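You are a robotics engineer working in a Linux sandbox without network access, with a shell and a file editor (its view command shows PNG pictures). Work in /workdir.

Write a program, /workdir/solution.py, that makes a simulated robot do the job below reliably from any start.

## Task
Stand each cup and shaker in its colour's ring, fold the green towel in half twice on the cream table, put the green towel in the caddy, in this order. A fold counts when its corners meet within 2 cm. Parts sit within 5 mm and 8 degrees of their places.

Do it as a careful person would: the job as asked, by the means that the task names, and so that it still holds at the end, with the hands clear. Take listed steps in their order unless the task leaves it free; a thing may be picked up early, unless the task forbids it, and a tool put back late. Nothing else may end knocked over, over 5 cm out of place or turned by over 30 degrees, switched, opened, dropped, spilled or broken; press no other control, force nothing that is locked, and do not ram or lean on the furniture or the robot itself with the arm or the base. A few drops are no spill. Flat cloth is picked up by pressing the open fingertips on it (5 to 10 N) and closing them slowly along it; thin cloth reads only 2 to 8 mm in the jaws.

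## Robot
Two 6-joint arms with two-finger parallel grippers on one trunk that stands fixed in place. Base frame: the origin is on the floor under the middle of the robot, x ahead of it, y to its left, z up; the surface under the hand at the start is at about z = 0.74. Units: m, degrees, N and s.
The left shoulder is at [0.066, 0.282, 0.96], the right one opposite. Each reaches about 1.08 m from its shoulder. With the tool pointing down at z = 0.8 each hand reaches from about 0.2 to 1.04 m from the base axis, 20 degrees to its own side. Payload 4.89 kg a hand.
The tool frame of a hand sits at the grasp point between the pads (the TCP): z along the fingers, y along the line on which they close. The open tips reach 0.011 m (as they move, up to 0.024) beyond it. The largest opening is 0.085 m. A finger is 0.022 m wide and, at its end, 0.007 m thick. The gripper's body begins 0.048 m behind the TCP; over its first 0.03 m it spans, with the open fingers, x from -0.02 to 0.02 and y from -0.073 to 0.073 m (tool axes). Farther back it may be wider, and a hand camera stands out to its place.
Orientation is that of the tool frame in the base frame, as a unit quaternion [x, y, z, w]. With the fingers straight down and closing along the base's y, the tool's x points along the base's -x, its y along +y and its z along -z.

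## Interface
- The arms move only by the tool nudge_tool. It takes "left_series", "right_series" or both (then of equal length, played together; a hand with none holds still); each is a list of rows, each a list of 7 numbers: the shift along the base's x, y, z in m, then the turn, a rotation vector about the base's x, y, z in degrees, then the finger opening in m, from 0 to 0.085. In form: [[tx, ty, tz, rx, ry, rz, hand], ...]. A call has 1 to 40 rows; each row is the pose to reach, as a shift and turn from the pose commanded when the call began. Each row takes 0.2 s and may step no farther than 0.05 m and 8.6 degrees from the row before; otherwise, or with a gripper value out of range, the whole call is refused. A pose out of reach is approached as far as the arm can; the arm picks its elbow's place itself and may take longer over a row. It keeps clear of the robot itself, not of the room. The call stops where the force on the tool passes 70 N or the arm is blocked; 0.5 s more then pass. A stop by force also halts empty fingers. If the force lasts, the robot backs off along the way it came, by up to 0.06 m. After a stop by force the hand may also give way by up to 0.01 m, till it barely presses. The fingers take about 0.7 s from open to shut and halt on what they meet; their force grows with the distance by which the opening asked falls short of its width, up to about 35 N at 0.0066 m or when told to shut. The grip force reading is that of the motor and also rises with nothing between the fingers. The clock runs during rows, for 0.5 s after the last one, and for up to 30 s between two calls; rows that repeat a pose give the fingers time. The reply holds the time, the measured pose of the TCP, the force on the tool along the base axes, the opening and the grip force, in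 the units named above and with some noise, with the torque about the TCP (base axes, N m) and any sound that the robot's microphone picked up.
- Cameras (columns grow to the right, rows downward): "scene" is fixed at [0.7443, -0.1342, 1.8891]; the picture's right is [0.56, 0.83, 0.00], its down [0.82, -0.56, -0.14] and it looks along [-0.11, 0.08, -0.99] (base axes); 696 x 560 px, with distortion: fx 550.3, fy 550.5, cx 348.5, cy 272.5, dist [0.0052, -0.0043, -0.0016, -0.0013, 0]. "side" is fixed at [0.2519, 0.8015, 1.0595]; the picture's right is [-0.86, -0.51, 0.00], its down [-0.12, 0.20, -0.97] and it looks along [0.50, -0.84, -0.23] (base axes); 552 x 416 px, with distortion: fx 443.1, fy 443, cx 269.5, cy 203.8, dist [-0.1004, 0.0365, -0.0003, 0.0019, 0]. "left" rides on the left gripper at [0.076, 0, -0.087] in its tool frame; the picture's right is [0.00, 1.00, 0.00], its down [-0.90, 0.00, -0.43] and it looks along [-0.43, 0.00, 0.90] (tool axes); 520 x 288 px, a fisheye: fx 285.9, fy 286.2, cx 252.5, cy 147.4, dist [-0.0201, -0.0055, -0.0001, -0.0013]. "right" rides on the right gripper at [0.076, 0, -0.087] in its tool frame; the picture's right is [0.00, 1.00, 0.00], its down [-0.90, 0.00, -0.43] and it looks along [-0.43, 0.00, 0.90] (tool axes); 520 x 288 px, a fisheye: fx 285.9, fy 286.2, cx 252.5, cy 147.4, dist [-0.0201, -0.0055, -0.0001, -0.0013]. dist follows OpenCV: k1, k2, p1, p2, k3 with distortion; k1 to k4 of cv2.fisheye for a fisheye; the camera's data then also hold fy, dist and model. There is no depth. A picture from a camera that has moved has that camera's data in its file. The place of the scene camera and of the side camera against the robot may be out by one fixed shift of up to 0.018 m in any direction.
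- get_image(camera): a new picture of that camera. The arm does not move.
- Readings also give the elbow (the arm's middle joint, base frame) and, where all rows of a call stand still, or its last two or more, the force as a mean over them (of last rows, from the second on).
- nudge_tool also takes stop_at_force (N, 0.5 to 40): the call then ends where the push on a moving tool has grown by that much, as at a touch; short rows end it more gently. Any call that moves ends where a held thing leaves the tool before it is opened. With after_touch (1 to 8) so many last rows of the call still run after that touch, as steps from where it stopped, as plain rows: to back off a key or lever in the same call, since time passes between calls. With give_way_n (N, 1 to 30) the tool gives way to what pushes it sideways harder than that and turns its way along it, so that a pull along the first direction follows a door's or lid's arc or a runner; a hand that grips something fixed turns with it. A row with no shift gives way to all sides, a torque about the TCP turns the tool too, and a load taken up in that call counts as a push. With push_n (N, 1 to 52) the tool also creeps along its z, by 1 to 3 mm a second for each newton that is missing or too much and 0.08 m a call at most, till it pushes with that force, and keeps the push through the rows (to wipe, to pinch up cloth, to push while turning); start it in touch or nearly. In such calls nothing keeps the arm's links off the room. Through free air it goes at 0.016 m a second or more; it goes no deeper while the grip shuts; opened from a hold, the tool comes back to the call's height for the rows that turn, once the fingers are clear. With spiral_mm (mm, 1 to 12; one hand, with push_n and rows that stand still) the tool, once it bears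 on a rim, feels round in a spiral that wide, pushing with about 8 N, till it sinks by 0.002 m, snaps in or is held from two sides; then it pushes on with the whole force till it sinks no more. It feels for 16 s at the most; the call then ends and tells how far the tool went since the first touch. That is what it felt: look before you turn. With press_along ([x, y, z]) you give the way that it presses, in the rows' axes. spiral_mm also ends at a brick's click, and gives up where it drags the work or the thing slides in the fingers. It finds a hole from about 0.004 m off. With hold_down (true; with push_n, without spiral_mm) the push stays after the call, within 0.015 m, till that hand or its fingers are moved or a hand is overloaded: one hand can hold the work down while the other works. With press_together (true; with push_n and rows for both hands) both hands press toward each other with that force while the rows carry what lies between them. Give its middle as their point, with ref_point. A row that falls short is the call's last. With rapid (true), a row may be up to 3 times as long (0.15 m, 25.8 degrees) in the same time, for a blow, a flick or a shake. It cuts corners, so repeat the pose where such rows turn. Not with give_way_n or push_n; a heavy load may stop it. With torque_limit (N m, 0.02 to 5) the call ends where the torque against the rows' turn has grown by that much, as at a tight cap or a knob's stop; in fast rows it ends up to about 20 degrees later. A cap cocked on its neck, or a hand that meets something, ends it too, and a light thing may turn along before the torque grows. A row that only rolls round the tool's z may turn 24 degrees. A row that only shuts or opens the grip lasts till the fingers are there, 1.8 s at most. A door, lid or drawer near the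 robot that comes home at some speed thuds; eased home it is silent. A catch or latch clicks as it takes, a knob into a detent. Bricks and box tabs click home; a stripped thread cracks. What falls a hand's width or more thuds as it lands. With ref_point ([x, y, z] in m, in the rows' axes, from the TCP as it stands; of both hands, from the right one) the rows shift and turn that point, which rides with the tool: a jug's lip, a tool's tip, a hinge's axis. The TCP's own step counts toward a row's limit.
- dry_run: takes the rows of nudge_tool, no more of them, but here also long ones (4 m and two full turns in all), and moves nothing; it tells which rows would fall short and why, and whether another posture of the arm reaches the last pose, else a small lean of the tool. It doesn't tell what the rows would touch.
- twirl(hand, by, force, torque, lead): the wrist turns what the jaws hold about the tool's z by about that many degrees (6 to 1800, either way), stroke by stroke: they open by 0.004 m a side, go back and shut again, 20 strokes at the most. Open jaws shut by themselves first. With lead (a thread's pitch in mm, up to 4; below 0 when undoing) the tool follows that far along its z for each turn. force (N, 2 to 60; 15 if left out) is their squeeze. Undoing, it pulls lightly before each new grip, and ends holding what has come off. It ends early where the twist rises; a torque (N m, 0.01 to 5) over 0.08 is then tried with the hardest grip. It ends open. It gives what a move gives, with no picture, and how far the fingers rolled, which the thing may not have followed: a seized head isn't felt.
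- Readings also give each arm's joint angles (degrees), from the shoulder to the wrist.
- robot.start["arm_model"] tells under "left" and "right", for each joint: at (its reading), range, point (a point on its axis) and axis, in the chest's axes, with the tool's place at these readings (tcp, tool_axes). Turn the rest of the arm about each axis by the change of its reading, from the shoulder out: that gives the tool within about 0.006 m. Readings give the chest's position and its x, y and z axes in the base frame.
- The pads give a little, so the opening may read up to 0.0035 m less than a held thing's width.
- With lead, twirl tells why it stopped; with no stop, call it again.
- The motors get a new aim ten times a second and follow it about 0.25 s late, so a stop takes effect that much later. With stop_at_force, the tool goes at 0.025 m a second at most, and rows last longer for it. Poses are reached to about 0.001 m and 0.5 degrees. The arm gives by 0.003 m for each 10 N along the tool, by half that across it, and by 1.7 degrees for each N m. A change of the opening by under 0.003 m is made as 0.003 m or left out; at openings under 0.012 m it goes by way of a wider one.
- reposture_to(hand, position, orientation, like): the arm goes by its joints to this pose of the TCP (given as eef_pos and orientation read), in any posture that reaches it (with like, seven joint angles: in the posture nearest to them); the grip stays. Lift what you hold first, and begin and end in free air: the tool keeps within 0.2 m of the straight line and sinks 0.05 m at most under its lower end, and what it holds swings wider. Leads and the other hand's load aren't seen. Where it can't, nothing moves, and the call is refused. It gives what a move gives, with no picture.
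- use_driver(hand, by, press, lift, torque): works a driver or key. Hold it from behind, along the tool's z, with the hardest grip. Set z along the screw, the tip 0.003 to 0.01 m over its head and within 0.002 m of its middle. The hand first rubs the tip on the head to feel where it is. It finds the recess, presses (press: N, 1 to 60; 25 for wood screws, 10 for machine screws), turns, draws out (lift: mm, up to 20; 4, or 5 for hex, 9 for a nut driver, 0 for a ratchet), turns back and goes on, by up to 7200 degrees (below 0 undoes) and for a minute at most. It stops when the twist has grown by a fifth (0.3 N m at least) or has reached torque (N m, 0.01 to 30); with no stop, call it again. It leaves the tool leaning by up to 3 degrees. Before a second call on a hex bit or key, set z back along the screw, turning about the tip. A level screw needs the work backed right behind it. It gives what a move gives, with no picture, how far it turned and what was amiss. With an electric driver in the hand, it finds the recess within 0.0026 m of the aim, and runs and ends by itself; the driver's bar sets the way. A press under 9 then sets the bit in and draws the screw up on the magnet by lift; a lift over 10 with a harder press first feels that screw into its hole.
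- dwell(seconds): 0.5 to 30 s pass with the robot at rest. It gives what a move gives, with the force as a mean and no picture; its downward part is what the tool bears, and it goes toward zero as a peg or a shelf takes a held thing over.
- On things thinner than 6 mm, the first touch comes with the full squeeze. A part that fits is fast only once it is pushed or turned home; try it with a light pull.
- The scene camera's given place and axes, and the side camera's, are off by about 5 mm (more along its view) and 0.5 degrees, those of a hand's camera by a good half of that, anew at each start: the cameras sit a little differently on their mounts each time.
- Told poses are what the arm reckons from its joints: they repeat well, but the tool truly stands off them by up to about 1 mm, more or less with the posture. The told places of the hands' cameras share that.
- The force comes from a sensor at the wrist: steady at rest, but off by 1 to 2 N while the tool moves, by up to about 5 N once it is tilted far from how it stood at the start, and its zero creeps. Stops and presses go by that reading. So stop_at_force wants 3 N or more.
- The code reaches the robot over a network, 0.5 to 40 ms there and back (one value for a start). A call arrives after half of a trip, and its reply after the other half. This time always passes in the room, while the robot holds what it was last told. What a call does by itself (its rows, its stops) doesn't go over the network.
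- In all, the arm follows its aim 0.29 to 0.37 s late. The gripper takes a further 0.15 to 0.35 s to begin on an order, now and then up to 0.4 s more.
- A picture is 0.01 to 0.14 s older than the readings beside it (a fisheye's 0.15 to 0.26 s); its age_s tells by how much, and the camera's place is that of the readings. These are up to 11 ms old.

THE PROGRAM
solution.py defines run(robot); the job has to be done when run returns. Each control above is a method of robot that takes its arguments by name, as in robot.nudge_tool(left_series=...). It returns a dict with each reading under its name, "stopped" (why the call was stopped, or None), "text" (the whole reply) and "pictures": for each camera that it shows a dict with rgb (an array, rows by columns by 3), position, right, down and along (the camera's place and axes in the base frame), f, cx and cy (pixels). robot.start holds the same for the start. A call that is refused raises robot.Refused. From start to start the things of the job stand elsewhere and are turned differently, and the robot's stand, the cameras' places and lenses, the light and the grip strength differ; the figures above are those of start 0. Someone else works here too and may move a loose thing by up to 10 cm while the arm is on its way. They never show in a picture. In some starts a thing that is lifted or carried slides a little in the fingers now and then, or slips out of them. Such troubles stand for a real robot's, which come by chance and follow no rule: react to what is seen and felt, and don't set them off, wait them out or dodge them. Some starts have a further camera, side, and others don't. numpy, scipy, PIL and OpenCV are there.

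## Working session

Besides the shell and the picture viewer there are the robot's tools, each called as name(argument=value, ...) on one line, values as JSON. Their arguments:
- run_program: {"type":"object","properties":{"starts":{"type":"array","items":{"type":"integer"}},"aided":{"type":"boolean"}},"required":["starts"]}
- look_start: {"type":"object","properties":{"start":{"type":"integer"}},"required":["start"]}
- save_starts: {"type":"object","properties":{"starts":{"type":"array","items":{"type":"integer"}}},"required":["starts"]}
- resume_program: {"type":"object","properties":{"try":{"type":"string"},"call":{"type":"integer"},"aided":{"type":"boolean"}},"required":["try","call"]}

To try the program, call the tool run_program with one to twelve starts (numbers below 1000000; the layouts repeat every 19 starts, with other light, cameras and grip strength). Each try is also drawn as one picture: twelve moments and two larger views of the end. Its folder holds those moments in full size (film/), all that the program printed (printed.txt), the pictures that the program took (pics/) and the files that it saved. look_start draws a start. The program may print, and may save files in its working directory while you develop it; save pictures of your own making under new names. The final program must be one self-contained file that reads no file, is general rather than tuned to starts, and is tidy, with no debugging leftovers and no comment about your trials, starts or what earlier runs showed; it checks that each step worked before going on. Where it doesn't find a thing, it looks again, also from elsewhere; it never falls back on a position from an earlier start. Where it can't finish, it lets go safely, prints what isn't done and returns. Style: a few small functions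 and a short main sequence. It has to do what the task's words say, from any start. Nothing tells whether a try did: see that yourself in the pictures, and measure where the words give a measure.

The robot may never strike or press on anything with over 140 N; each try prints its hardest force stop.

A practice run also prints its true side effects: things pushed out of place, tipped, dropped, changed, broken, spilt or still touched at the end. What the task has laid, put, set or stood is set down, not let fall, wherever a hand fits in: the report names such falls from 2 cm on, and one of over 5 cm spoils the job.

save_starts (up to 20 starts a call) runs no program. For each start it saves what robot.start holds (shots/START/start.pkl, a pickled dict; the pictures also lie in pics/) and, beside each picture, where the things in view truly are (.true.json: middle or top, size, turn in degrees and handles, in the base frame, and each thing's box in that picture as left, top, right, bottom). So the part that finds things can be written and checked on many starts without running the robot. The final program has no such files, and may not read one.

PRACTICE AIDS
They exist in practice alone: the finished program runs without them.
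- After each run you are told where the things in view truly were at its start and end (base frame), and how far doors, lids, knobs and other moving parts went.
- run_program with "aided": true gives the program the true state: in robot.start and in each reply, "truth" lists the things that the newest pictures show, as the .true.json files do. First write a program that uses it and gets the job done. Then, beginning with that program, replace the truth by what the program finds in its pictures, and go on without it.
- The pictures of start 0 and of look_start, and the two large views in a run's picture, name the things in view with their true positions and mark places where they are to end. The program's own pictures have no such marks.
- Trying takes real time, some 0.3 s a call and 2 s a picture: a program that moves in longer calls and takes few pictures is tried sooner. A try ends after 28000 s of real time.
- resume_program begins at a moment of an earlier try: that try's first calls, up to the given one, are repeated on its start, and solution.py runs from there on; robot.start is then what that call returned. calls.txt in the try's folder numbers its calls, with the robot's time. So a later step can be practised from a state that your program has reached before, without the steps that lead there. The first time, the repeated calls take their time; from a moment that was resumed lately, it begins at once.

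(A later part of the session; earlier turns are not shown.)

```bash
cd /workdir; cat src/towel.py
```

```text
# ---------------------------------------------------------------- holding the towel

PRESS = 7.0
CORNER_INSET, CORNER_OPENING = 0.024, 0.062
RUN_UP = 0.1


@dataclass(frozen=True, eq=False)
class Pinch:
    """Where the fingers meet on the cloth, and the bearing from there into it, across which they close."""
    xy: np.ndarray
    inward: float
    opening: float = CORNER_OPENING
    yaw: float = 0.0
    creep: tuple = (0.0, 0.0)

    def suited(self, hand, aim):
        """The pinch with the wrist set so that it has room to bring the cloth round to that bearing."""
        best = facing(hand, self.xy) - wrap(aim - self.inward) / 2
        return replace(self, yaw=self.inward + 180 * np.round((best - self.inward) / 180))

    def pose(self, height):
        return pose(self.xy, TABLE_Z + tip_reach(self.opening) + height, self.yaw, self.opening)

    def possible(self, room, hand):
        floor = 0.012 if room.in_caddy(self.xy) else 0.006
        return risk(hand, self.pose(floor)[None], room.table, room.clouds())[0] < 3


def corner_pinch(outline, tip):
    return Pinch(tip + CORNER_INSET * outline.inward(tip), bearing(outline.inward(tip)))


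def holding(room):
    return [h for h in HANDS if room.at[h][6] == 0 and room.width(h) > 0.0005]


def press(room, pinches):
    """Lowers the open fingertips until each hand presses on the cloth with about PRESS."""
    room.move({h: [p.pose(0.04)] for h, p in pinches.items()}, hold=2)
    free = {h: room.force(h)[2] for h in pinches}
    room.move({h: [p.pose(0.0)] for h, p in pinches.items()}, step=0.005, stop_at_force=5)
    for _ in range(12):
        excess = {h: room.force(h)[2] - free[h] - PRESS for h in pinches}
        if max(map(abs, excess.values())) < 1.8:
            return
        room.move({h: [raised(room.at[h], 0.0004 * e)] for h, e in excess.items()})


def pinch(room, pinches):
    """Presses the open fingertips on the towel and closes them slowly along it, for each of {hand: Pinch}."""
    if not all(p.possible(room, h) for h, p in pinches.items()):
        raise Mishap("the towel lies where it cannot be pinched")
    room.move({h: [opened(over(room.at[h]), p.opening), p.pose(0.14)] for h, p in pinches.items()})
    if any(norm(room.at[h][:3] - p.pose(0.14)[:3]) > 0.01 for h, p in pinches.items()):
        raise Mishap("the arms were stopped on their way")
    room.pinches.update(pinches)
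    for _ in range(3):
        press(room, pinches)
        widths = {h: np.append(np.linspace(p.opening, 0.013, CLOSING), 0) for h, p in pinches.items()}
        rises = {h: tip_reach((w[1:] + w[:-1]) / 2) - tip_reach(w[0]) for h, w in widths.items()}
        room.move({h: [opened(shifted(room.at[h], at_height(np.multiply(p.creep, 1 - w / p.opening), z)), w)
                       for z, w in zip(rises[h], widths[h][1:])] for h, p in pinches.items()})
        room.move({h: [raised(room.at[h], 0.015)] for h in pinches}, step=0.02)
        pinches = {h: replace(p, xy=p.xy + 0.008 * heading(p.inward), opening=min(p.opening + 0.008, FULL_OPEN))
                   for h, p in pinches.items() if h not in holding(room)}
        if not pinches:
            return
    raise Mishap("the towel was not caught")


CLOSING = 5


def hold_pose(room, hand, xy, z, inward):
    """The pose in which the cloth leaves that hand at the bearing inward."""
    middle, grip = facing(hand, xy), room.pinches[hand]
    return pose(xy, z, middle + np.clip(wrap(grip.yaw + inward - grip.inward - middle), -158, 158), 0)


def abreast(way):
    """The bearing from the right hand to the left when they stand in a line across that way."""
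    return (way + 90) % 180


def inward_of(hand, way, splay=45.0):
    """The bearing of the cloth from a hand of a pair that goes that way: toward the other hand, and back by splay."""
    to_other = abreast(way) + 180 * (hand == "left")
    return to_other + splay * np.sign(wrap(way + 180 - to_other))


def pair(room, centre, z, span, way, splay=45.0):
    """Both hands side by side about that centre, with the held tips pointing outward and by splay that way."""
    return {h: hold_pose(room, h, centre + SIDE[h] * span / 2 * heading(abreast(way)), z, inward_of(h, way, splay)) for h in HANDS}


def span_of(room):
    return norm(room.at["left"][:2] - room.at["right"][:2])


def carry(room, *stages, **options):
    """Moves through the stages, each {hand: pose}, and checks that the towel stays in the fingers."""
    held = holding(room)
    paths = {h: [eased(h, stage[h], room.table) for stage in stages] for h in stages[0]}
    for _ in range(4):
        stop = room.move(paths, **options)
        if holding(room) != held:
            raise Mishap("the towel slipped")
        if "left the tool" not in (stop or ""):
            return stop
        left = min(sum(norm(q[:3] - path[-1][:3]) < norm(room.at[h][:3] - path[-1][:3]) for q in path) for h, path in paths.items())
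        paths = {h: path[-max(left, 1):] for h, path in paths.items()}
    return stop


def lift(room, z):
    if any(room.at[h][2] < z - 0.01 for h in holding(room)):
        carry(room, {h: raised(room.at[h], max(z - room.at[h][2], 0)) for h in holding(room)})


def trailing(hang, height=0.011, run_up=0.1):
    """Points (how far back, z) that draw cloth which hangs that far over the table, without slack, till the fingertips are at that height."""
    down = np.linspace(0.0, hang - height, 8)
    down = np.append(-0.03, down) if run_up else down
    ahead = hang * (1 - np.minimum(1 - down / hang, 1) ** 1.7) + run_up * np.sqrt(ramp(down, -0.03, down[-1]))
    return list(zip(ahead[-1] - ahead, TABLE_Z + tip_reach(0) + hang - down))


def release(room, hands, z=0.775, opening=0.02):
    """Sets down what these hands hold of the towel and draws them back along the fingers."""
    if any(room.at[h][2] > z + 0.003 for h in hands):
        room.move({h: [raised(room.at[h], min(z - room.at[h][2], 0))] for h in hands}, step=0.02, stop_at_force=8)
    room.grip(hands, opening)
    backs = {h: shifted(room.at[h], rotation(room.at[h]).apply([0, 0, -0.05])) for h in hands}
    room.move({h: [q, eased(h, pose(q, max(q[2], TRAVEL_Z), q[5], opening), room.table)] for h, q in backs.items()})


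def lay(room, stages):
    """Hangs the towel between the hands at the first stage, lets it come to rest and draws it through the others."""
    lift(room, stages[0]["left"][2] - 0.12)
    turn_abreast(room, stages[0])
    room.robot.dwell(seconds=0.5)
    carry(room, *stages[1:], step=0.03)


def stretch(room, centre, z, span, way, splay):
    """Lifts the towel between the hands and parts them till it is taut, by that span at most; returns how far."""
    lift(room, z - 0.12)
    turn_abreast(room, pair(room, centre, z, min(span_of(room), 0.8 * span), way, splay))
    carry(room, pair(room, centre, z, span, way, splay), step=0.003, stop_at_force=3)
    NOTE('span', span_of(room))
    return span_of(room)


def turn_abreast(room, goal):
    """Brings both hands to their goals while their line turns and changes its length evenly."""
    ends = [np.array([poses["right"], poses["left"]]) for poses in (room.at, goal)]
    lines = [(bearing(q[1] - q[0]), norm(q[1, :2] - q[0, :2])) for q in ends]
    stages = []
    for t in (0.25, 0.5, 0.75, 1.0):
        q, (way, length) = ((1 - t) * np.array(a) + t * np.array(b) for a, b in (ends, lines))
        q[:, :2] = q[:, :2].mean(axis=0) + np.outer((-0.5, 0.5), length * heading(way))
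        stages.append(dict(right=q[0], left=q[1]))
    carry(room, *stages)


# ---------------------------------------------------------------- spreading the towel

def lane(room):
    """The y of the middle of the free strip between the caddy and the board."""
    x, y = room.grid.xy[:, 0, 0], room.grid.xy[0, :, 1]
    free = room.clearance()[abs(x - room.table[0] - 0.065) < 0.12].min(axis=0)
    return y[np.argmax(np.minimum(free, 0.21) - 0.2 * abs(y - room.caddy.centre[1] - 0.42))]


def look_at_towel(room, xy, hands=HANDS):
    xy = np.clip(xy, (0.33, room.table[1] - 0.2), room.table + (0.2, 0.35))
    room.move({h: [over(room.at[h]), eased(h, pose(xy + (0, SIDE[h] * 0.17), 1.06, -90 * SIDE[h]), room.table)] for h in hands})
    return outline_in(room, room.look(*hands))


def outline_in(room, views):
    room.note_flat_things(views)
    shakers = [piece.cloud() for piece in room.others() if piece.colour == "green"]
    return Outline([view.without(shakers) for view in views], room.table)


def find_towel(room):
    return look_at_towel(room, outline_in(room, room.overview()).centre)


def pinch_a_tip(room, outline):
    """Pinches the likeliest corner that a hand can get at, or else any part of the towel."""
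    inner = outline.points[np.argsort(norm(outline.points - outline.centre))[::200]]
    for grip in [corner_pinch(outline, tip) for tip in outline.tips()] + [Pinch(xy, 0.0) for xy in inner]:
        for hand in sorted(HANDS, key=lambda h: norm(shoulder(h)[:2] - grip.xy)):
            grip = grip.suited(hand, grip.inward)
            if grip.possible(room, hand):
                room.park(OTHER[hand])
                return pinch(room, {hand: grip})
    raise Failed("the towel is out of reach")


def take_tail(room, hand):
    """Hangs the towel from this hand, trails it over the table and pinches its far tip with the other."""
    side, other = SIDE[hand], OTHER[hand]
    x, y = max(room.table[0] - 0.22, 0.42), np.clip(lane(room), -0.08, 0.0)
    stages = [{hand: hold_pose(room, hand, (x, y + side * (0.42 - back)), z, -90 * side)} for back, z in trailing(DIAGONAL - 0.04, 0.2)]
    for attempt in range(3):
        room.go(other, over(room.at[other]), eased(other, pose((x, y - side * 0.45), 1.0, 90 * side), room.table))
        lift(room, 1.15)
        carry(room, {hand: hold_pose(room, hand, (x, y), 1.33, -90 * side)}, stages[0])
        carry(room, *stages[1:], step=0.035)
        outline = look_at_towel(room, (x, y - side * 0.03), [other])
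        tip = outline.rim[np.argmax(norm(outline.rim - room.at[hand][:2]))]
        NOTE('tail', hand, outline.squareness(tip), norm(tip - room.at[hand][:2]), tip)
        if outline.squareness(tip) > CLEAN:
            break
    pinch(room, {other: corner_pinch(outline, tip).suited(other, 90 * side)})


CLEAN = 0.6


def take_diagonal(room):
    """From one hand's hold on the towel, gets hold of two opposite corners."""
    hand = holding(room)[0]
    for _ in range(4):
        take_tail(room, hand)
        centre = np.array([max(room.table[0] - 0.22, 0.45), lane(room)])
        if stretch(room, centre, 0.97, DIAGONAL_SPAN, 180, 0) > DIAGONAL_SPAN - 0.015:
            return
        carry(room, pair(room, centre, 0.85, span_of(room) - 0.03, 180, 0))
        release(room, [hand], 0.85)
        hand = OTHER[hand]
    raise Mishap("the towel is tangled")


DIAGONAL_SPAN = 0.51


def ear_near(outline, spot):
    return max(outline.tips(), key=lambda tip: outline.squareness(tip) - 4 * norm(tip - spot))


def take_short_edge(room):
    """Lays the towel doubled along the held diagonal, and moves one hand to the corner that then lies on top."""
    end = np.array([max(room.table[0] - 0.28, 0.43), max(lane(room), -0.1)])
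    for attempt in range(3):
        lay(room, [pair(room, end + (back, 0), z, DIAGONAL_SPAN, 180, 0) for back, z in trailing(0.27, 0.035)])
        outline = outline_in(room, room.look("scene"))
        keeper = "left" if outline.stripe_bearing(end + (0.08, 0)) < 0 else "right"
        spot = end + (0.26, 0.1 * SIDE[keeper])
        ear = ear_near(outline, spot)
        NOTE('ear', keeper, outline.stripe_bearing(end + (0.08, 0)), outline.squareness(ear), ear - spot, ear)
        if outline.squareness(ear) - 4 * norm(ear - spot) > CLEAN - 0.25:
            break
    other = OTHER[keeper]
    release(room, [other], 0.8)
    outline = look_at_towel(room, ear, [other])
    ear = ear_near(outline, ear)
    NOTE('ear2', outline.squareness(ear), norm(ear - room.at[keeper][:2]), ear)
    pinch(room, {other: corner_pinch(outline, ear).suited(other, inward_of(other, 0))})


EDGE_SPAN = 0.305


def lay_flat(room):
    """Lays the towel out, away from the robot, from the held corners of a short edge; returns where its middle lies."""
    centre = np.array([max(room.table[0] - 0.115, 0.62), lane(room)])
    span = stretch(room, centre - (0.12, 0), 1.0, EDGE_SPAN, 0, 45) - 0.012
    lay(room, [pair(room, centre + (LONG / 2 - 0.02 - back, 0), z, span, 0) for back, z in trailing(LONG - 0.03)])
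    release(room, HANDS)
    return centre


def edge_pinches(room, outline, way):
    """Pinches for the free corners of a short edge that faces about that way, or None."""
    tips = [tip for tip in outline.tips() if outline.squareness(tip) > CLEAN]
    for right, left in sorted(((a, b) for a in tips for b in tips), key=lambda ends: -min(map(outline.squareness, ends))):
        line = left - right
        if abs(norm(line) - SHORT + 0.01) < 0.025 and unit(line)[1] > 0.5 and (right + line / 2 - outline.centre) @ heading(way) > 0:
            grips = {h: corner_pinch(outline, tip).suited(h, inward_of(h, way)) for h, tip in zip(HANDS, (left, right))}
            if all(grip.possible(room, h) for h, grip in grips.items()):
                return grips
    return None


def spread(room, outline):
    """Lays the towel out, by its far edge or else by way of a diagonal; returns where it lies then."""
    grips = outline and outline.area > 0.75 * LONG * SHORT and edge_pinches(room, outline, 0)
    if grips:
        pinch(room, grips)
    else:
        if outline:
            pinch_a_tip(room, outline)
        take_diagonal(room)
        take_short_edge(room)
    return lay_flat(room)


# ---------------------------------------------------------------- folding the towel and putting it away

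SIZES = ((LONG, SHORT), (SHORT, LONG / 2), (LONG / 2, SHORT / 2))
FOLD_WAYS = (135, 180)
FOLD = [dict(held=0.015, landing=(0.02, 0.007), z=0.777, stretch=0.008), dict(held=0.02, slack=0.004, landing=(0.018, 0.014), z=0.779)]
PAIR = dict(inset=0.03, opening=0.075)
STOW = dict(opening=0.06, inset=0.02, z=0.84)


def lower_corner(room, view, hand, way, spot):
    """The corner of the lower half near that spot, and how square it looks."""
    outline = Outline([view], room.table, 0.0003)
    near = outline.rim[norm(outline.rim - spot) < 0.09]
    if not len(near):
        return spot, 0.0
    tip = near[np.argmin(near @ heading(inward_of(hand, way)))]
    return tip, outline.squareness(tip)


def lower_corners(room, way, spots):
    found = {h: lower_corner(room, view, h, way, spots[h]) for h, view in zip(HANDS, room.look(*HANDS))}
    NOTE('lower', *[x for h in HANDS for x in (turned(found[h][0] - spots[h], -way) * 1e3, found[h][1])])
    return {h: tip for h, (tip, square) in found.items()}, min(square for tip, square in found.values())


@dataclass(frozen=True)
class Style:
    splay: float
    back: float
    inside: float
    opening: float
    creep: float
    landing: tuple = (0.02, 0.008)
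    z: float = 0.777
    loose: float = 0.02


def corner_pinches(corners, way, how):
    """Pinches for these corners of an edge that faces about that way, to be turned to face the aim."""
    way += wrap(bearing(corners["left"] - corners["right"]) - abreast(way))
    ahead, side, grips = heading(way), unit(corners["left"] - corners["right"]), {}
    for h in HANDS:
        inner = -SIDE[h] * side
        inward = np.cos(np.radians(how.splay)) * inner - np.sin(np.radians(how.splay)) * ahead
        creep = how.creep * how.opening / 2 * across(inward) * np.sign(across(inward) @ inner)
        grips[h] = Pinch(corners[h] - how.back * ahead + how.inside * inner, bearing(inward), how.opening, bearing(inward), creep)
    return grips


def lay_under(room, tail, way, length, top, how):
    """Lays the held towel down backward, its far edge at the tail, and comes forward again with top of it still in the air."""
    hang, low, span = length - 0.017, 0.77 * top, span_of(room)
    points = [(hang - 0.87 * low - back, z) for back, z in trailing(hang, low)]
    points += [(hang - 2 * top + back, z) for back, z in trailing(top, 0, 0)[2:3]]
    lay(room, [pair(room, tail - s * heading(way), z, span, way, how.splay) for s, z in points])


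def land(room, corners, way, top, how):
    """Draws the held half, which is that long, out over the lower one and sets its corners on those corners."""
    way = way + wrap(bearing(corners["left"] - corners["right"]) - abreast(way))
    ahead, side = heading(way), heading(abreast(way))
    ends = {h: corners[h] - how.landing[0] * ahead - SIDE[h] * how.landing[1] * side for h in HANDS}
    excess = max(norm(ends["left"] - ends["right"]) - span_of(room) - 0.004, 0) / 2
    points = [(back, z) for back, z in trailing(top, how.z - 0.764, 0) if z < room.at["left"][2] + 0.005]
    carry(room, *({h: pose(ends[h] - SIDE[h] * excess * side - back * ahead, z, room.at[h][5], 0) for h in HANDS} for back, z in points), step=0.02)
    BEFORE_RELEASE(room, way)
    release(room, HANDS, how.z, how.loose)


def fold(room, folds, how):
    """Lays the lower half of the held towel down backward, and brings the held corners over onto its corners."""
    way, (length, width) = FOLD_WAYS[folds], SIZES[folds]
    centre = np.array([max(room.table[0] - 0.12, 0.56), lane(room)])
    tail, top = centre + length / 4 * heading(way), length / 2 - 0.017
    lay_under(room, tail, way, length, top, how)
    spots = {h: tail + SIDE[h] * width / 2 * heading(abreast(way)) for h in HANDS}
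    land(room, lower_corners(room, way, spots), way, top, how)
    return centre


def side_pinches(room, outline):
    """Pinches for both ends of that side of the once folded towel which faces the robot."""
    corners = outline.corners()
    corners = np.roll(corners, 2 * int((corners[1] - corners[3]) @ heading(225) < 0), axis=0)
    grips = {}
    for hand, i, (inset, opening) in (("left", 1, (PAIR["inset"], PAIR["opening"])), ("right", 2, (CORNER_INSET, CORNER_OPENING))):
        inward = unit(unit(corners[i + 1] - corners[i]) + unit(corners[i - 1] - corners[i]))
        grips[hand] = Pinch(corners[i] + inset * inward, bearing(inward), opening).suited(hand, inward_of(hand, FOLD_WAYS[1]))
    return grips


def stow(room, outline):
    """Draws the folded towel by its closed corner over the caddy's wall into the compartment."""
    corners, half = outline.corners(), np.array(SIZES[2][::-1]) * (0.5, -0.5)
    way = room.caddy.yaw + bearing(half)
    lead = np.argmax(corners @ heading(-45))
    inward = unit(unit(corners[(lead + 1) % 4] - corners[lead]) + unit(corners[lead - 1] - corners[lead]))
    aim = bearing(inward) + wrap(way - bearing(corners[lead] - corners[lead - 2]))
    pinch(room, {"right": Pinch(corners[lead] + STOW["inset"] * inward, bearing(inward), STOW["opening"]).suited("right", aim)})
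    end = room.caddy.world(COMPARTMENT + half) + (0.006 - STOW["inset"]) * heading(way)
    stages = [{"right": hold_pose(room, "right", end - back * heading(way), z, aim)}
              for back, z in ((0.37, STOW["z"]), (0.12, STOW["z"]), (0, 0.785))]
    carry(room, stages[0], step=0.02)
    carry(room, *stages[1:], step=0.02)
    release(room, ["right"], 0.785)


def is_shaped(outline, folds, tolerance):
    """Whether the outline is the rectangle that the towel makes when folded that often."""
    gaps, errors = outline.flaws(*SIZES[folds])
    return gaps.max() < tolerance and -2 * tolerance < errors.min() and errors.max() < 1.5 * tolerance \
        and abs(outline.area / np.prod(SIZES[folds]) - 1.02) < 5 * tolerance + 0.03 * folds
```

```bash
cd /workdir; wc -l src/{core,vision,pieces,caddy,move,plan,room,handle,cloth,towel,dev,res,tr,px,exp11}.py; cat src/core.py src/move.py src/cloth.py
```

```text
  241 src/core.py
  240 src/vision.py
  199 src/pieces.py
   67 src/caddy.py
   43 src/move.py
   31 src/plan.py
  141 src/room.py
  217 src/handle.py
   75 src/cloth.py
  416 src/towel.py
   59 src/dev.py
   23 src/res.py
    8 src/tr.py
   38 src/px.py
   69 src/exp11.py
 1867 total
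"""Stands the cups and shakers in their rings, folds the towel twice and lays it in the caddy."""
from collections import Counter
from copy import copy
from dataclasses import dataclass, replace

import cv2
import numpy as np
from scipy import ndimage
from scipy.optimize import linear_sum_assignment
from scipy.spatial import cKDTree
from scipy.spatial.transform import Rotation as Rot

HANDS = ("left", "right")
SIDE = {"left": 1.0, "right": -1.0}
OTHER = {"left": "right", "right": "left"}
UP = np.array([0.0, 0.0, 1.0])
TABLE_Z = 0.74
TABLE_HALF = np.array([0.4, 0.6])
FULL_OPEN = 0.085


class Failed(Exception):
    """A step did not work and cannot be repaired."""


class Mishap(Exception):
    """A step did not work and can be begun again."""


def norm(v):
    return np.linalg.norm(v, axis=-1)


def unit(v):
    v = np.asarray(v, float)
    return v / np.maximum(norm(v), 1e-12)[..., None]


def dot(a, b):
    return (a * b).sum(axis=-1)


def heading(degrees):
    return np.stack([np.cos(np.radians(degrees)), np.sin(np.radians(degrees))], axis=-1)


def bearing(v):
    return np.degrees(np.arctan2(np.asarray(v)[..., 1], np.asarray(v)[..., 0]))


def wrap(degrees, period=360.0):
    return (degrees + period / 2) % period - period / 2


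def across(v):
    return np.stack([-v[..., 1], v[..., 0]], axis=-1)


def turned(xy, degrees):
    xy, (c, s) = np.asarray(xy, float), heading(degrees)
    return c * xy + s * across(xy)


def at_height(xy, z):
    xy = np.asarray(xy, float)[..., :2]
    return np.concatenate([xy, np.broadcast_to(z, xy.shape[:-1])[..., None]], axis=-1)


# ---------------------------------------------------------------- arms
# A pose is [x, y, z, lean_x, lean_y, yaw, opening]: the tool hangs straight down, is turned by
# yaw about the vertical, and then its wrist leans toward (lean_x, lean_y) by that many degrees.

DOWN = Rot.from_quat([0, 1, 0, 0])


def pose(xy, z, yaw=0.0, opening=FULL_OPEN, lean=(0.0, 0.0)):
    return np.array([xy[0], xy[1], z, lean[0], lean[1], yaw, opening], float)


def leaning(lean):
    return Rot.from_rotvec(at_height(across(lean), 0.0), degrees=True)


def rotation(q):
    return leaning(q[..., 3:5]) * Rot.from_rotvec(q[..., 5:6] * UP, degrees=True) * DOWN


def pose_of(position, turn, opening, near_yaw=0.0):
    back = -turn.apply(UP)
    lean = unit(back[..., :2]) * np.degrees(np.arccos(np.clip(back[..., 2:], -1, 1)))
    yaw = near_yaw + wrap(bearing((leaning(-lean) * turn).apply([-1, 0, 0])) - near_yaw)
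    return np.concatenate([position, lean, np.stack(np.broadcast_arrays(yaw, opening), axis=-1)], axis=-1)


def shifted(q, by):
    q = q.copy()
    q[..., :np.shape(by)[-1]] += by
    return q


def raised(q, by):
    return shifted(q, np.multiply.outer(by, UP))


def opened(q, opening):
    q = q.copy()
    q[..., 6] = opening
    return q


def tip_reach(opening):
    """How far the fingertips stand beyond the TCP."""
    return np.sqrt(0.0575 ** 2 - (opening / 2 - 0.0055) ** 2) - 0.033


class Rig:
    """Moves both arms through lists of poses and keeps track of where they were sent."""

    def __init__(self, robot):
        self.robot = robot
        self.reply = robot.start
        self.at = {h: pose((0, 0), 0, opening=min(robot.start[h + "_width"], FULL_OPEN)) for h in HANDS}
        self.at = {h: self.measured(h) for h in HANDS}

    def measured(self, hand):
        turn = Rot.from_quat(self.reply[hand + "_orientation"])
        return pose_of(self.reply[hand + "_eef_pos"], turn, self.at[hand][6], self.at[hand][5])

    def width(self, hand):
        return self.reply[hand + "_width"]

    def force(self, hand):
        return np.array(self.reply.get(hand + "_mean force", self.reply[hand + "_force"]))

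    def move(self, paths, step=0.048, hold=0, **options):
        """Plays {hand: [poses]} together; returns why it ended early, or None."""
        hands = list(paths)
        last, rows = np.array([self.at[h] for h in hands]), []
        for i in range(max(len(path) for path in paths.values())):
            goal = np.array([paths[h][min(i, len(paths[h]) - 1)] for h in hands])
            d = goal - last
            n = max(norm(d[:, :3]).max() / step, np.hypot(norm(d[:, 3:5]), 1.3 * d[:, 5]).max() / 8.3, 1)
            n = int(np.ceil(n - 1e-6))
            rows += [last + d * k / n for k in range(1, n + 1)]
            last = goal
        rows += rows[-1:] * hold
        while rows:
            swing = [abs(row - rows[0])[:, 3:6].sum(axis=1).max() for row in rows[:40]]
            count = next((i for i, s in enumerate(swing) if s > 160), len(swing))
            stop = self.play(hands, np.array(rows[:count]), options)
            if stop:
                return stop
            rows = rows[count:]
        return None

    def play(self, hands, rows, options):
        series = {}
        for i, h in enumerate(hands):
            turns = (rotation(rows[:, i]) * rotation(self.at[h]).inv()).as_rotvec(degrees=True)
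            series[h + "_series"] = np.column_stack(
                [rows[:, i, :3] - self.at[h][:3], turns, np.clip(rows[:, i, 6], 0, FULL_OPEN)]).tolist()
        try:
            self.reply = self.robot.nudge_tool(**series, **options)
        except self.robot.Refused as refusal:
            return f"refused: {refusal}"
        stop = self.reply["stopped"]
        for i, h in enumerate(hands):
            self.at[h] = rows[np.argmin(norm(rows[:, i, :3] - self.reply[h + "_eef_pos"])) if stop else -1, i].copy()
            self.at[h][6] = rows[-1, i, 6]
            real = self.measured(h)
            off = norm(real[:3] - self.at[h][:3])
            if off > 0.008 or (rotation(real) * rotation(self.at[h]).inv()).magnitude() > 0.07:
                stop = stop or "fell short"
            if stop or (off > 0.0007 and norm(self.force(h)) < 3):
                self.at[h] = real
        return stop

    def go(self, hand, *path, **options):
        return self.move({hand: path}, **options)

    def grip(self, hands, opening):
        self.move({h: [opened(self.at[h], opening)] for h in hands})

    def pictures(self, *cameras):
        self.reply = self.robot.dwell(seconds=0.5)
        return [self.robot.get_image(camera=camera)["pictures"][camera] for camera in cameras]


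def hand_spheres(opening):
    """Spheres (x, y, z, radius in the tool frame) that enclose fingers, palm, camera and wrist."""
    half, tip = opening / 2, tip_reach(opening)
    finger = [(x, half + r, tip - back, r) for x in (-0.007, 0.007)
              for back, r in ((0.004, 0.004), (0.016, 0.005), (0.03, 0.007))]
    finger += [(0, half + 0.013, tip - 0.046, 0.015), (0, 0.03 + 0.55 * half, -0.068, 0.021)]
    body = [(0, 0, -0.09, 0.04), (0, 0, -0.14, 0.042), (0, 0, -0.19, 0.046), (0, 0, -0.255, 0.06),
            (0.082, 0, -0.1, 0.027), (0.05, 0, -0.12, 0.025)]
    return np.array(finger + [(x, -y, z, r) for x, y, z, r in finger] + body)


def shoulder(hand):
    return np.array([0.06, SIDE[hand] * 0.42, 0.96])


def arm_shape(hand, poses):
    """For each pose: the spheres of hand and wrist, their radii, the reach left and the last joint's angle."""
    axes = rotation(poses).as_matrix()
    wrist = poses[:, :3] - 0.242 * axes[:, :, 2]
    out = (wrist - shoulder(hand))[:, :2]
    swing = bearing(out) + SIDE[hand] * np.degrees(np.arcsin(np.minimum(0.134 / norm(out), 1)))
    lateral = at_height(across(heading(swing)), 0.0)
    ahead = unit(np.cross(axes[:, :, 2], lateral))
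    knee = wrist - 0.1 * ahead
    forearm = knee + SIDE[hand] * 0.127 * lateral
    local = hand_spheres(poses[0, 6])
    centres = np.concatenate([poses[:, None, :3] + np.einsum("nij,kj->nki", axes, local[:, :3]),
                              np.stack([knee, forearm, forearm + SIDE[hand] * 0.02 * lateral], axis=1)], axis=1)
    roll = np.degrees(np.arccos(np.clip(-dot(axes[:, :, 0], ahead), -1, 1)))
    return (centres, np.append(local[:, 3], [0.06, 0.06, 0.05]), 0.817 - norm(forearm - shoulder(hand)),
            np.maximum(roll, abs(poses[:, 5] - swing)))


IMPOSSIBLE = 10.0


def risk(hand, poses, table, clouds=()):
    """A cost for each pose: 0 with room to spare all round, IMPOSSIBLE or more where it cannot be taken."""
    centres, radii, reach, roll = arm_shape(hand, poses)
    x, y, z = np.moveaxis(centres - at_height(table, TABLE_Z), -1, 0)
    walls = (np.minimum(TABLE_HALF[0] - x, y + TABLE_HALF[1]) - radii).min(axis=1)
    floor = (z - radii - 0.08 * (y > TABLE_HALF[1])).min(axis=1)
    margins = [(walls - 0.005) / 0.06, floor / 0.004, (reach - 0.004) / 0.035, (0.655 - reach) / 0.025, (168 - roll) / 20]
    for tree, wanted in clouds:
        margins.append((tree.query(centres, distance_upper_bound=0.1)[0] - radii).min(axis=1) / wanted)
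    lack = np.clip(1 - np.array(margins), 0, 5)
    return (lack ** 2).sum(axis=0) + IMPOSSIBLE * (lack > 1).any(axis=0)


def facing(hand, xy):
    """The yaw at which the last joint of that arm is in the middle of its range."""
    out = np.asarray(xy)[..., :2] - shoulder(hand)[:2]
    return bearing(out) + SIDE[hand] * np.degrees(np.arcsin(np.minimum(0.134 / norm(out), 1)))


# ---------------------------------------------------------------- getting about

TRAVEL_Z = 0.905


def over(q):
    return raised(q, np.maximum(TRAVEL_Z - q[..., 2], 0))


def route(start, goal, table):
    """Up, away from the walls, across and down."""
    def inside(q):
        xy = np.minimum(np.maximum(q[:2], table + (-1, 0.19 - TABLE_HALF[1])), table + (TABLE_HALF[0] - 0.17, 1))
        return shifted(q, xy - q[:2])
    if abs(goal[5] - start[5]) < 10 and norm(goal[:2] - start[:2]) < 0.05:
        return [goal]
    return [over(start), inside(over(start)), inside(over(goal)), over(goal), goal]


LEANS = np.array([(0, 0)] + [tilt * heading(a) for tilt in range(5, 70, 5) for a in range(0, 360, 15)])


def eased(hand, q, table, clouds=()):
    """The pose with as much more lean as the arm needs to reach it and to keep off the walls."""
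    poses = np.tile(q, (len(LEANS), 1))
    poses[:, 3:5] += LEANS
    return poses[np.argmin(risk(hand, poses, table, clouds) + 0.012 * norm(LEANS) + IMPOSSIBLE * (norm(poses[:, 3:5]) > 66))]


def rest_pose(hand, table):
    return pose((0.42, table[1] + {"left": 0.48, "right": -0.32}[hand]), 1.0)


def view_pose(hand, target, distance, yaw, table):
    """A safe pose from which the hand's camera has the target in the clear part of its picture."""
    leans = [(0, 0)] + [tilt * heading(a) for tilt in (10, 20, 30, 40) for a in range(0, 360, 30)]
    poses = np.array([pose(target, 0, yaw, FULL_OPEN, lean) for lean in leans])
    poses[:, :3] = target + rotation(poses).apply([0.15 * distance - 0.01, 0, -distance])
    poses[:, 5] = facing(hand, target) + np.clip(wrap(yaw - facing(hand, target)), -145, 145)
    cost = risk(hand, poses, table) + 0.01 * norm(poses[:, 3:5])
    return poses[np.argmin(cost)] if cost.min() < IMPOSSIBLE else None


# ---------------------------------------------------------------- seeing the towel

LONG, SHORT = 0.472, 0.328
DIAGONAL = np.hypot(LONG, SHORT)


def filled(green):
    return cv2.morphologyEx(green.astype(np.uint8), cv2.MORPH_CLOSE, disc(6))


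class Outline:
    """The towel's shape on the table, as all the views together leave it."""

    def __init__(self, views, table, least=0.002):
        self.grid = grid = Grid(table, TABLE_HALF + 0.02, 0.002)
        clear, like = (np.array([grid.view(v.picture, image(v), TABLE_Z + 0.002) for v in views])
                       for image in (lambda v: v.clear, lambda v: v.likeness("towel")))
        hidden = clear < 0.99
        nearest = np.argmin([norm(grid.xy - v.picture["position"][:2]) for v in views] + 9 * hidden, axis=0)
        self.green = np.take_along_axis(like * ~hidden, nearest[None], axis=0)[0]
        patches = filled(self.green > 0.5)
        for green, unknown in zip(like, hidden):
            patches &= cv2.dilate(filled((green > 0.3) | unknown), disc(2))
        contours = cv2.findContours(patches, cv2.RETR_EXTERNAL, cv2.CHAIN_APPROX_NONE)[0]
        if not contours or max(map(cv2.contourArea, contours)) * grid.cell ** 2 < least:
            raise Mishap("the towel is not in view")
        contour = max(contours, key=cv2.contourArea)
        self.mask = cv2.drawContours(np.zeros_like(patches), [contour], -1, 1, -1)
        self.rim = grid.xy[contour[:, 0, 1], contour[:, 0, 0]]
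        self.points = grid.xy[self.mask > 0]
        self.area = len(self.points) * grid.cell ** 2
        self.centre = self.points.mean(axis=0)

    def inward(self, tip):
        return unit(self.points[norm(self.points - tip) < 0.045].mean(axis=0) - tip)

    def squareness(self, tip):
        """Up to 1, how much that tip looks like a corner of the towel that lies flat and free."""
        around = Grid((0, 0), 0.04, 0.002).xy.reshape(-1, 2)
        around = around[norm(around) < 0.04]
        inside = unit(around) @ self.inward(tip) > np.sqrt(0.5)
        spots = tip + around - 0.003 * self.inward(tip)
        return np.where(inside, self.grid.read(self.green, spots), -self.grid.read(self.mask, spots)).sum() / inside.sum()

    def tips(self):
        """The points that stick out, those most like a free corner first."""
        tips = np.unique(self.rim[np.argmax(heading(np.arange(0, 360, 10)) @ self.rim.T, axis=1)], axis=0)
        return sorted(tips, key=lambda tip: -self.squareness(tip) - 2 * norm(tip - self.centre))

    def stripe_bearing(self, xy):
        """Which way, from -90 to 90, the stripes run around that point."""
        gx, gy = np.gradient(cv2.GaussianBlur(self.green, (0, 0), 1.0)) * cv2.erode(self.mask, disc(3))
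        near = norm(self.grid.xy - xy) < 0.07
        return bearing([(gy * gy - gx * gx)[near].sum(), -2 * (gx * gy)[near].sum()]) / 2

    def corners(self):
        """Where its four straight sides meet, counterclockwise and starting with a longer side."""
        body = self.grid.xy[cv2.morphologyEx(self.mask, cv2.MORPH_OPEN, disc(14)) > 0]
        box = cv2.boxPoints(cv2.minAreaRect((body if len(body) else self.rim).astype(np.float32))).astype(float)
        box = np.roll(box, int(norm(box[1] - box[0]) < norm(box[2] - box[1])), axis=0)
        normals, levels = [], []
        for a, b in zip(box, np.roll(box, -1, axis=0)):
            along, inside = (self.rim - a) @ unit(b - a), (self.rim - a) @ across(unit(b - a))
            side = self.rim[(abs(inside - 0.02) < 0.03) & (abs(along - norm(b - a) / 2) < 0.38 * norm(b - a))]
            line = cv2.fitLine(1000 * (side if len(side) > 9 else np.array([a, b])), cv2.DIST_L1, 0, 0.01, 0.01).ravel()
            normals.append(across(line[:2]))
            levels.append(normals[-1] @ line[2:] / 1000)
        return np.array([np.linalg.lstsq([normals[i - 1], normals[i]], [levels[i - 1], levels[i]])[0] for i in range(4)], float)

    def flaws(self, long, short):
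        """How much is missing at each corner, and by how much each side differs from that of such a rectangle."""
        corners = self.corners()
        return cKDTree(self.points).query(corners)[0], norm(np.roll(corners, -1, axis=0) - corners) - (long, short, long, short)
```

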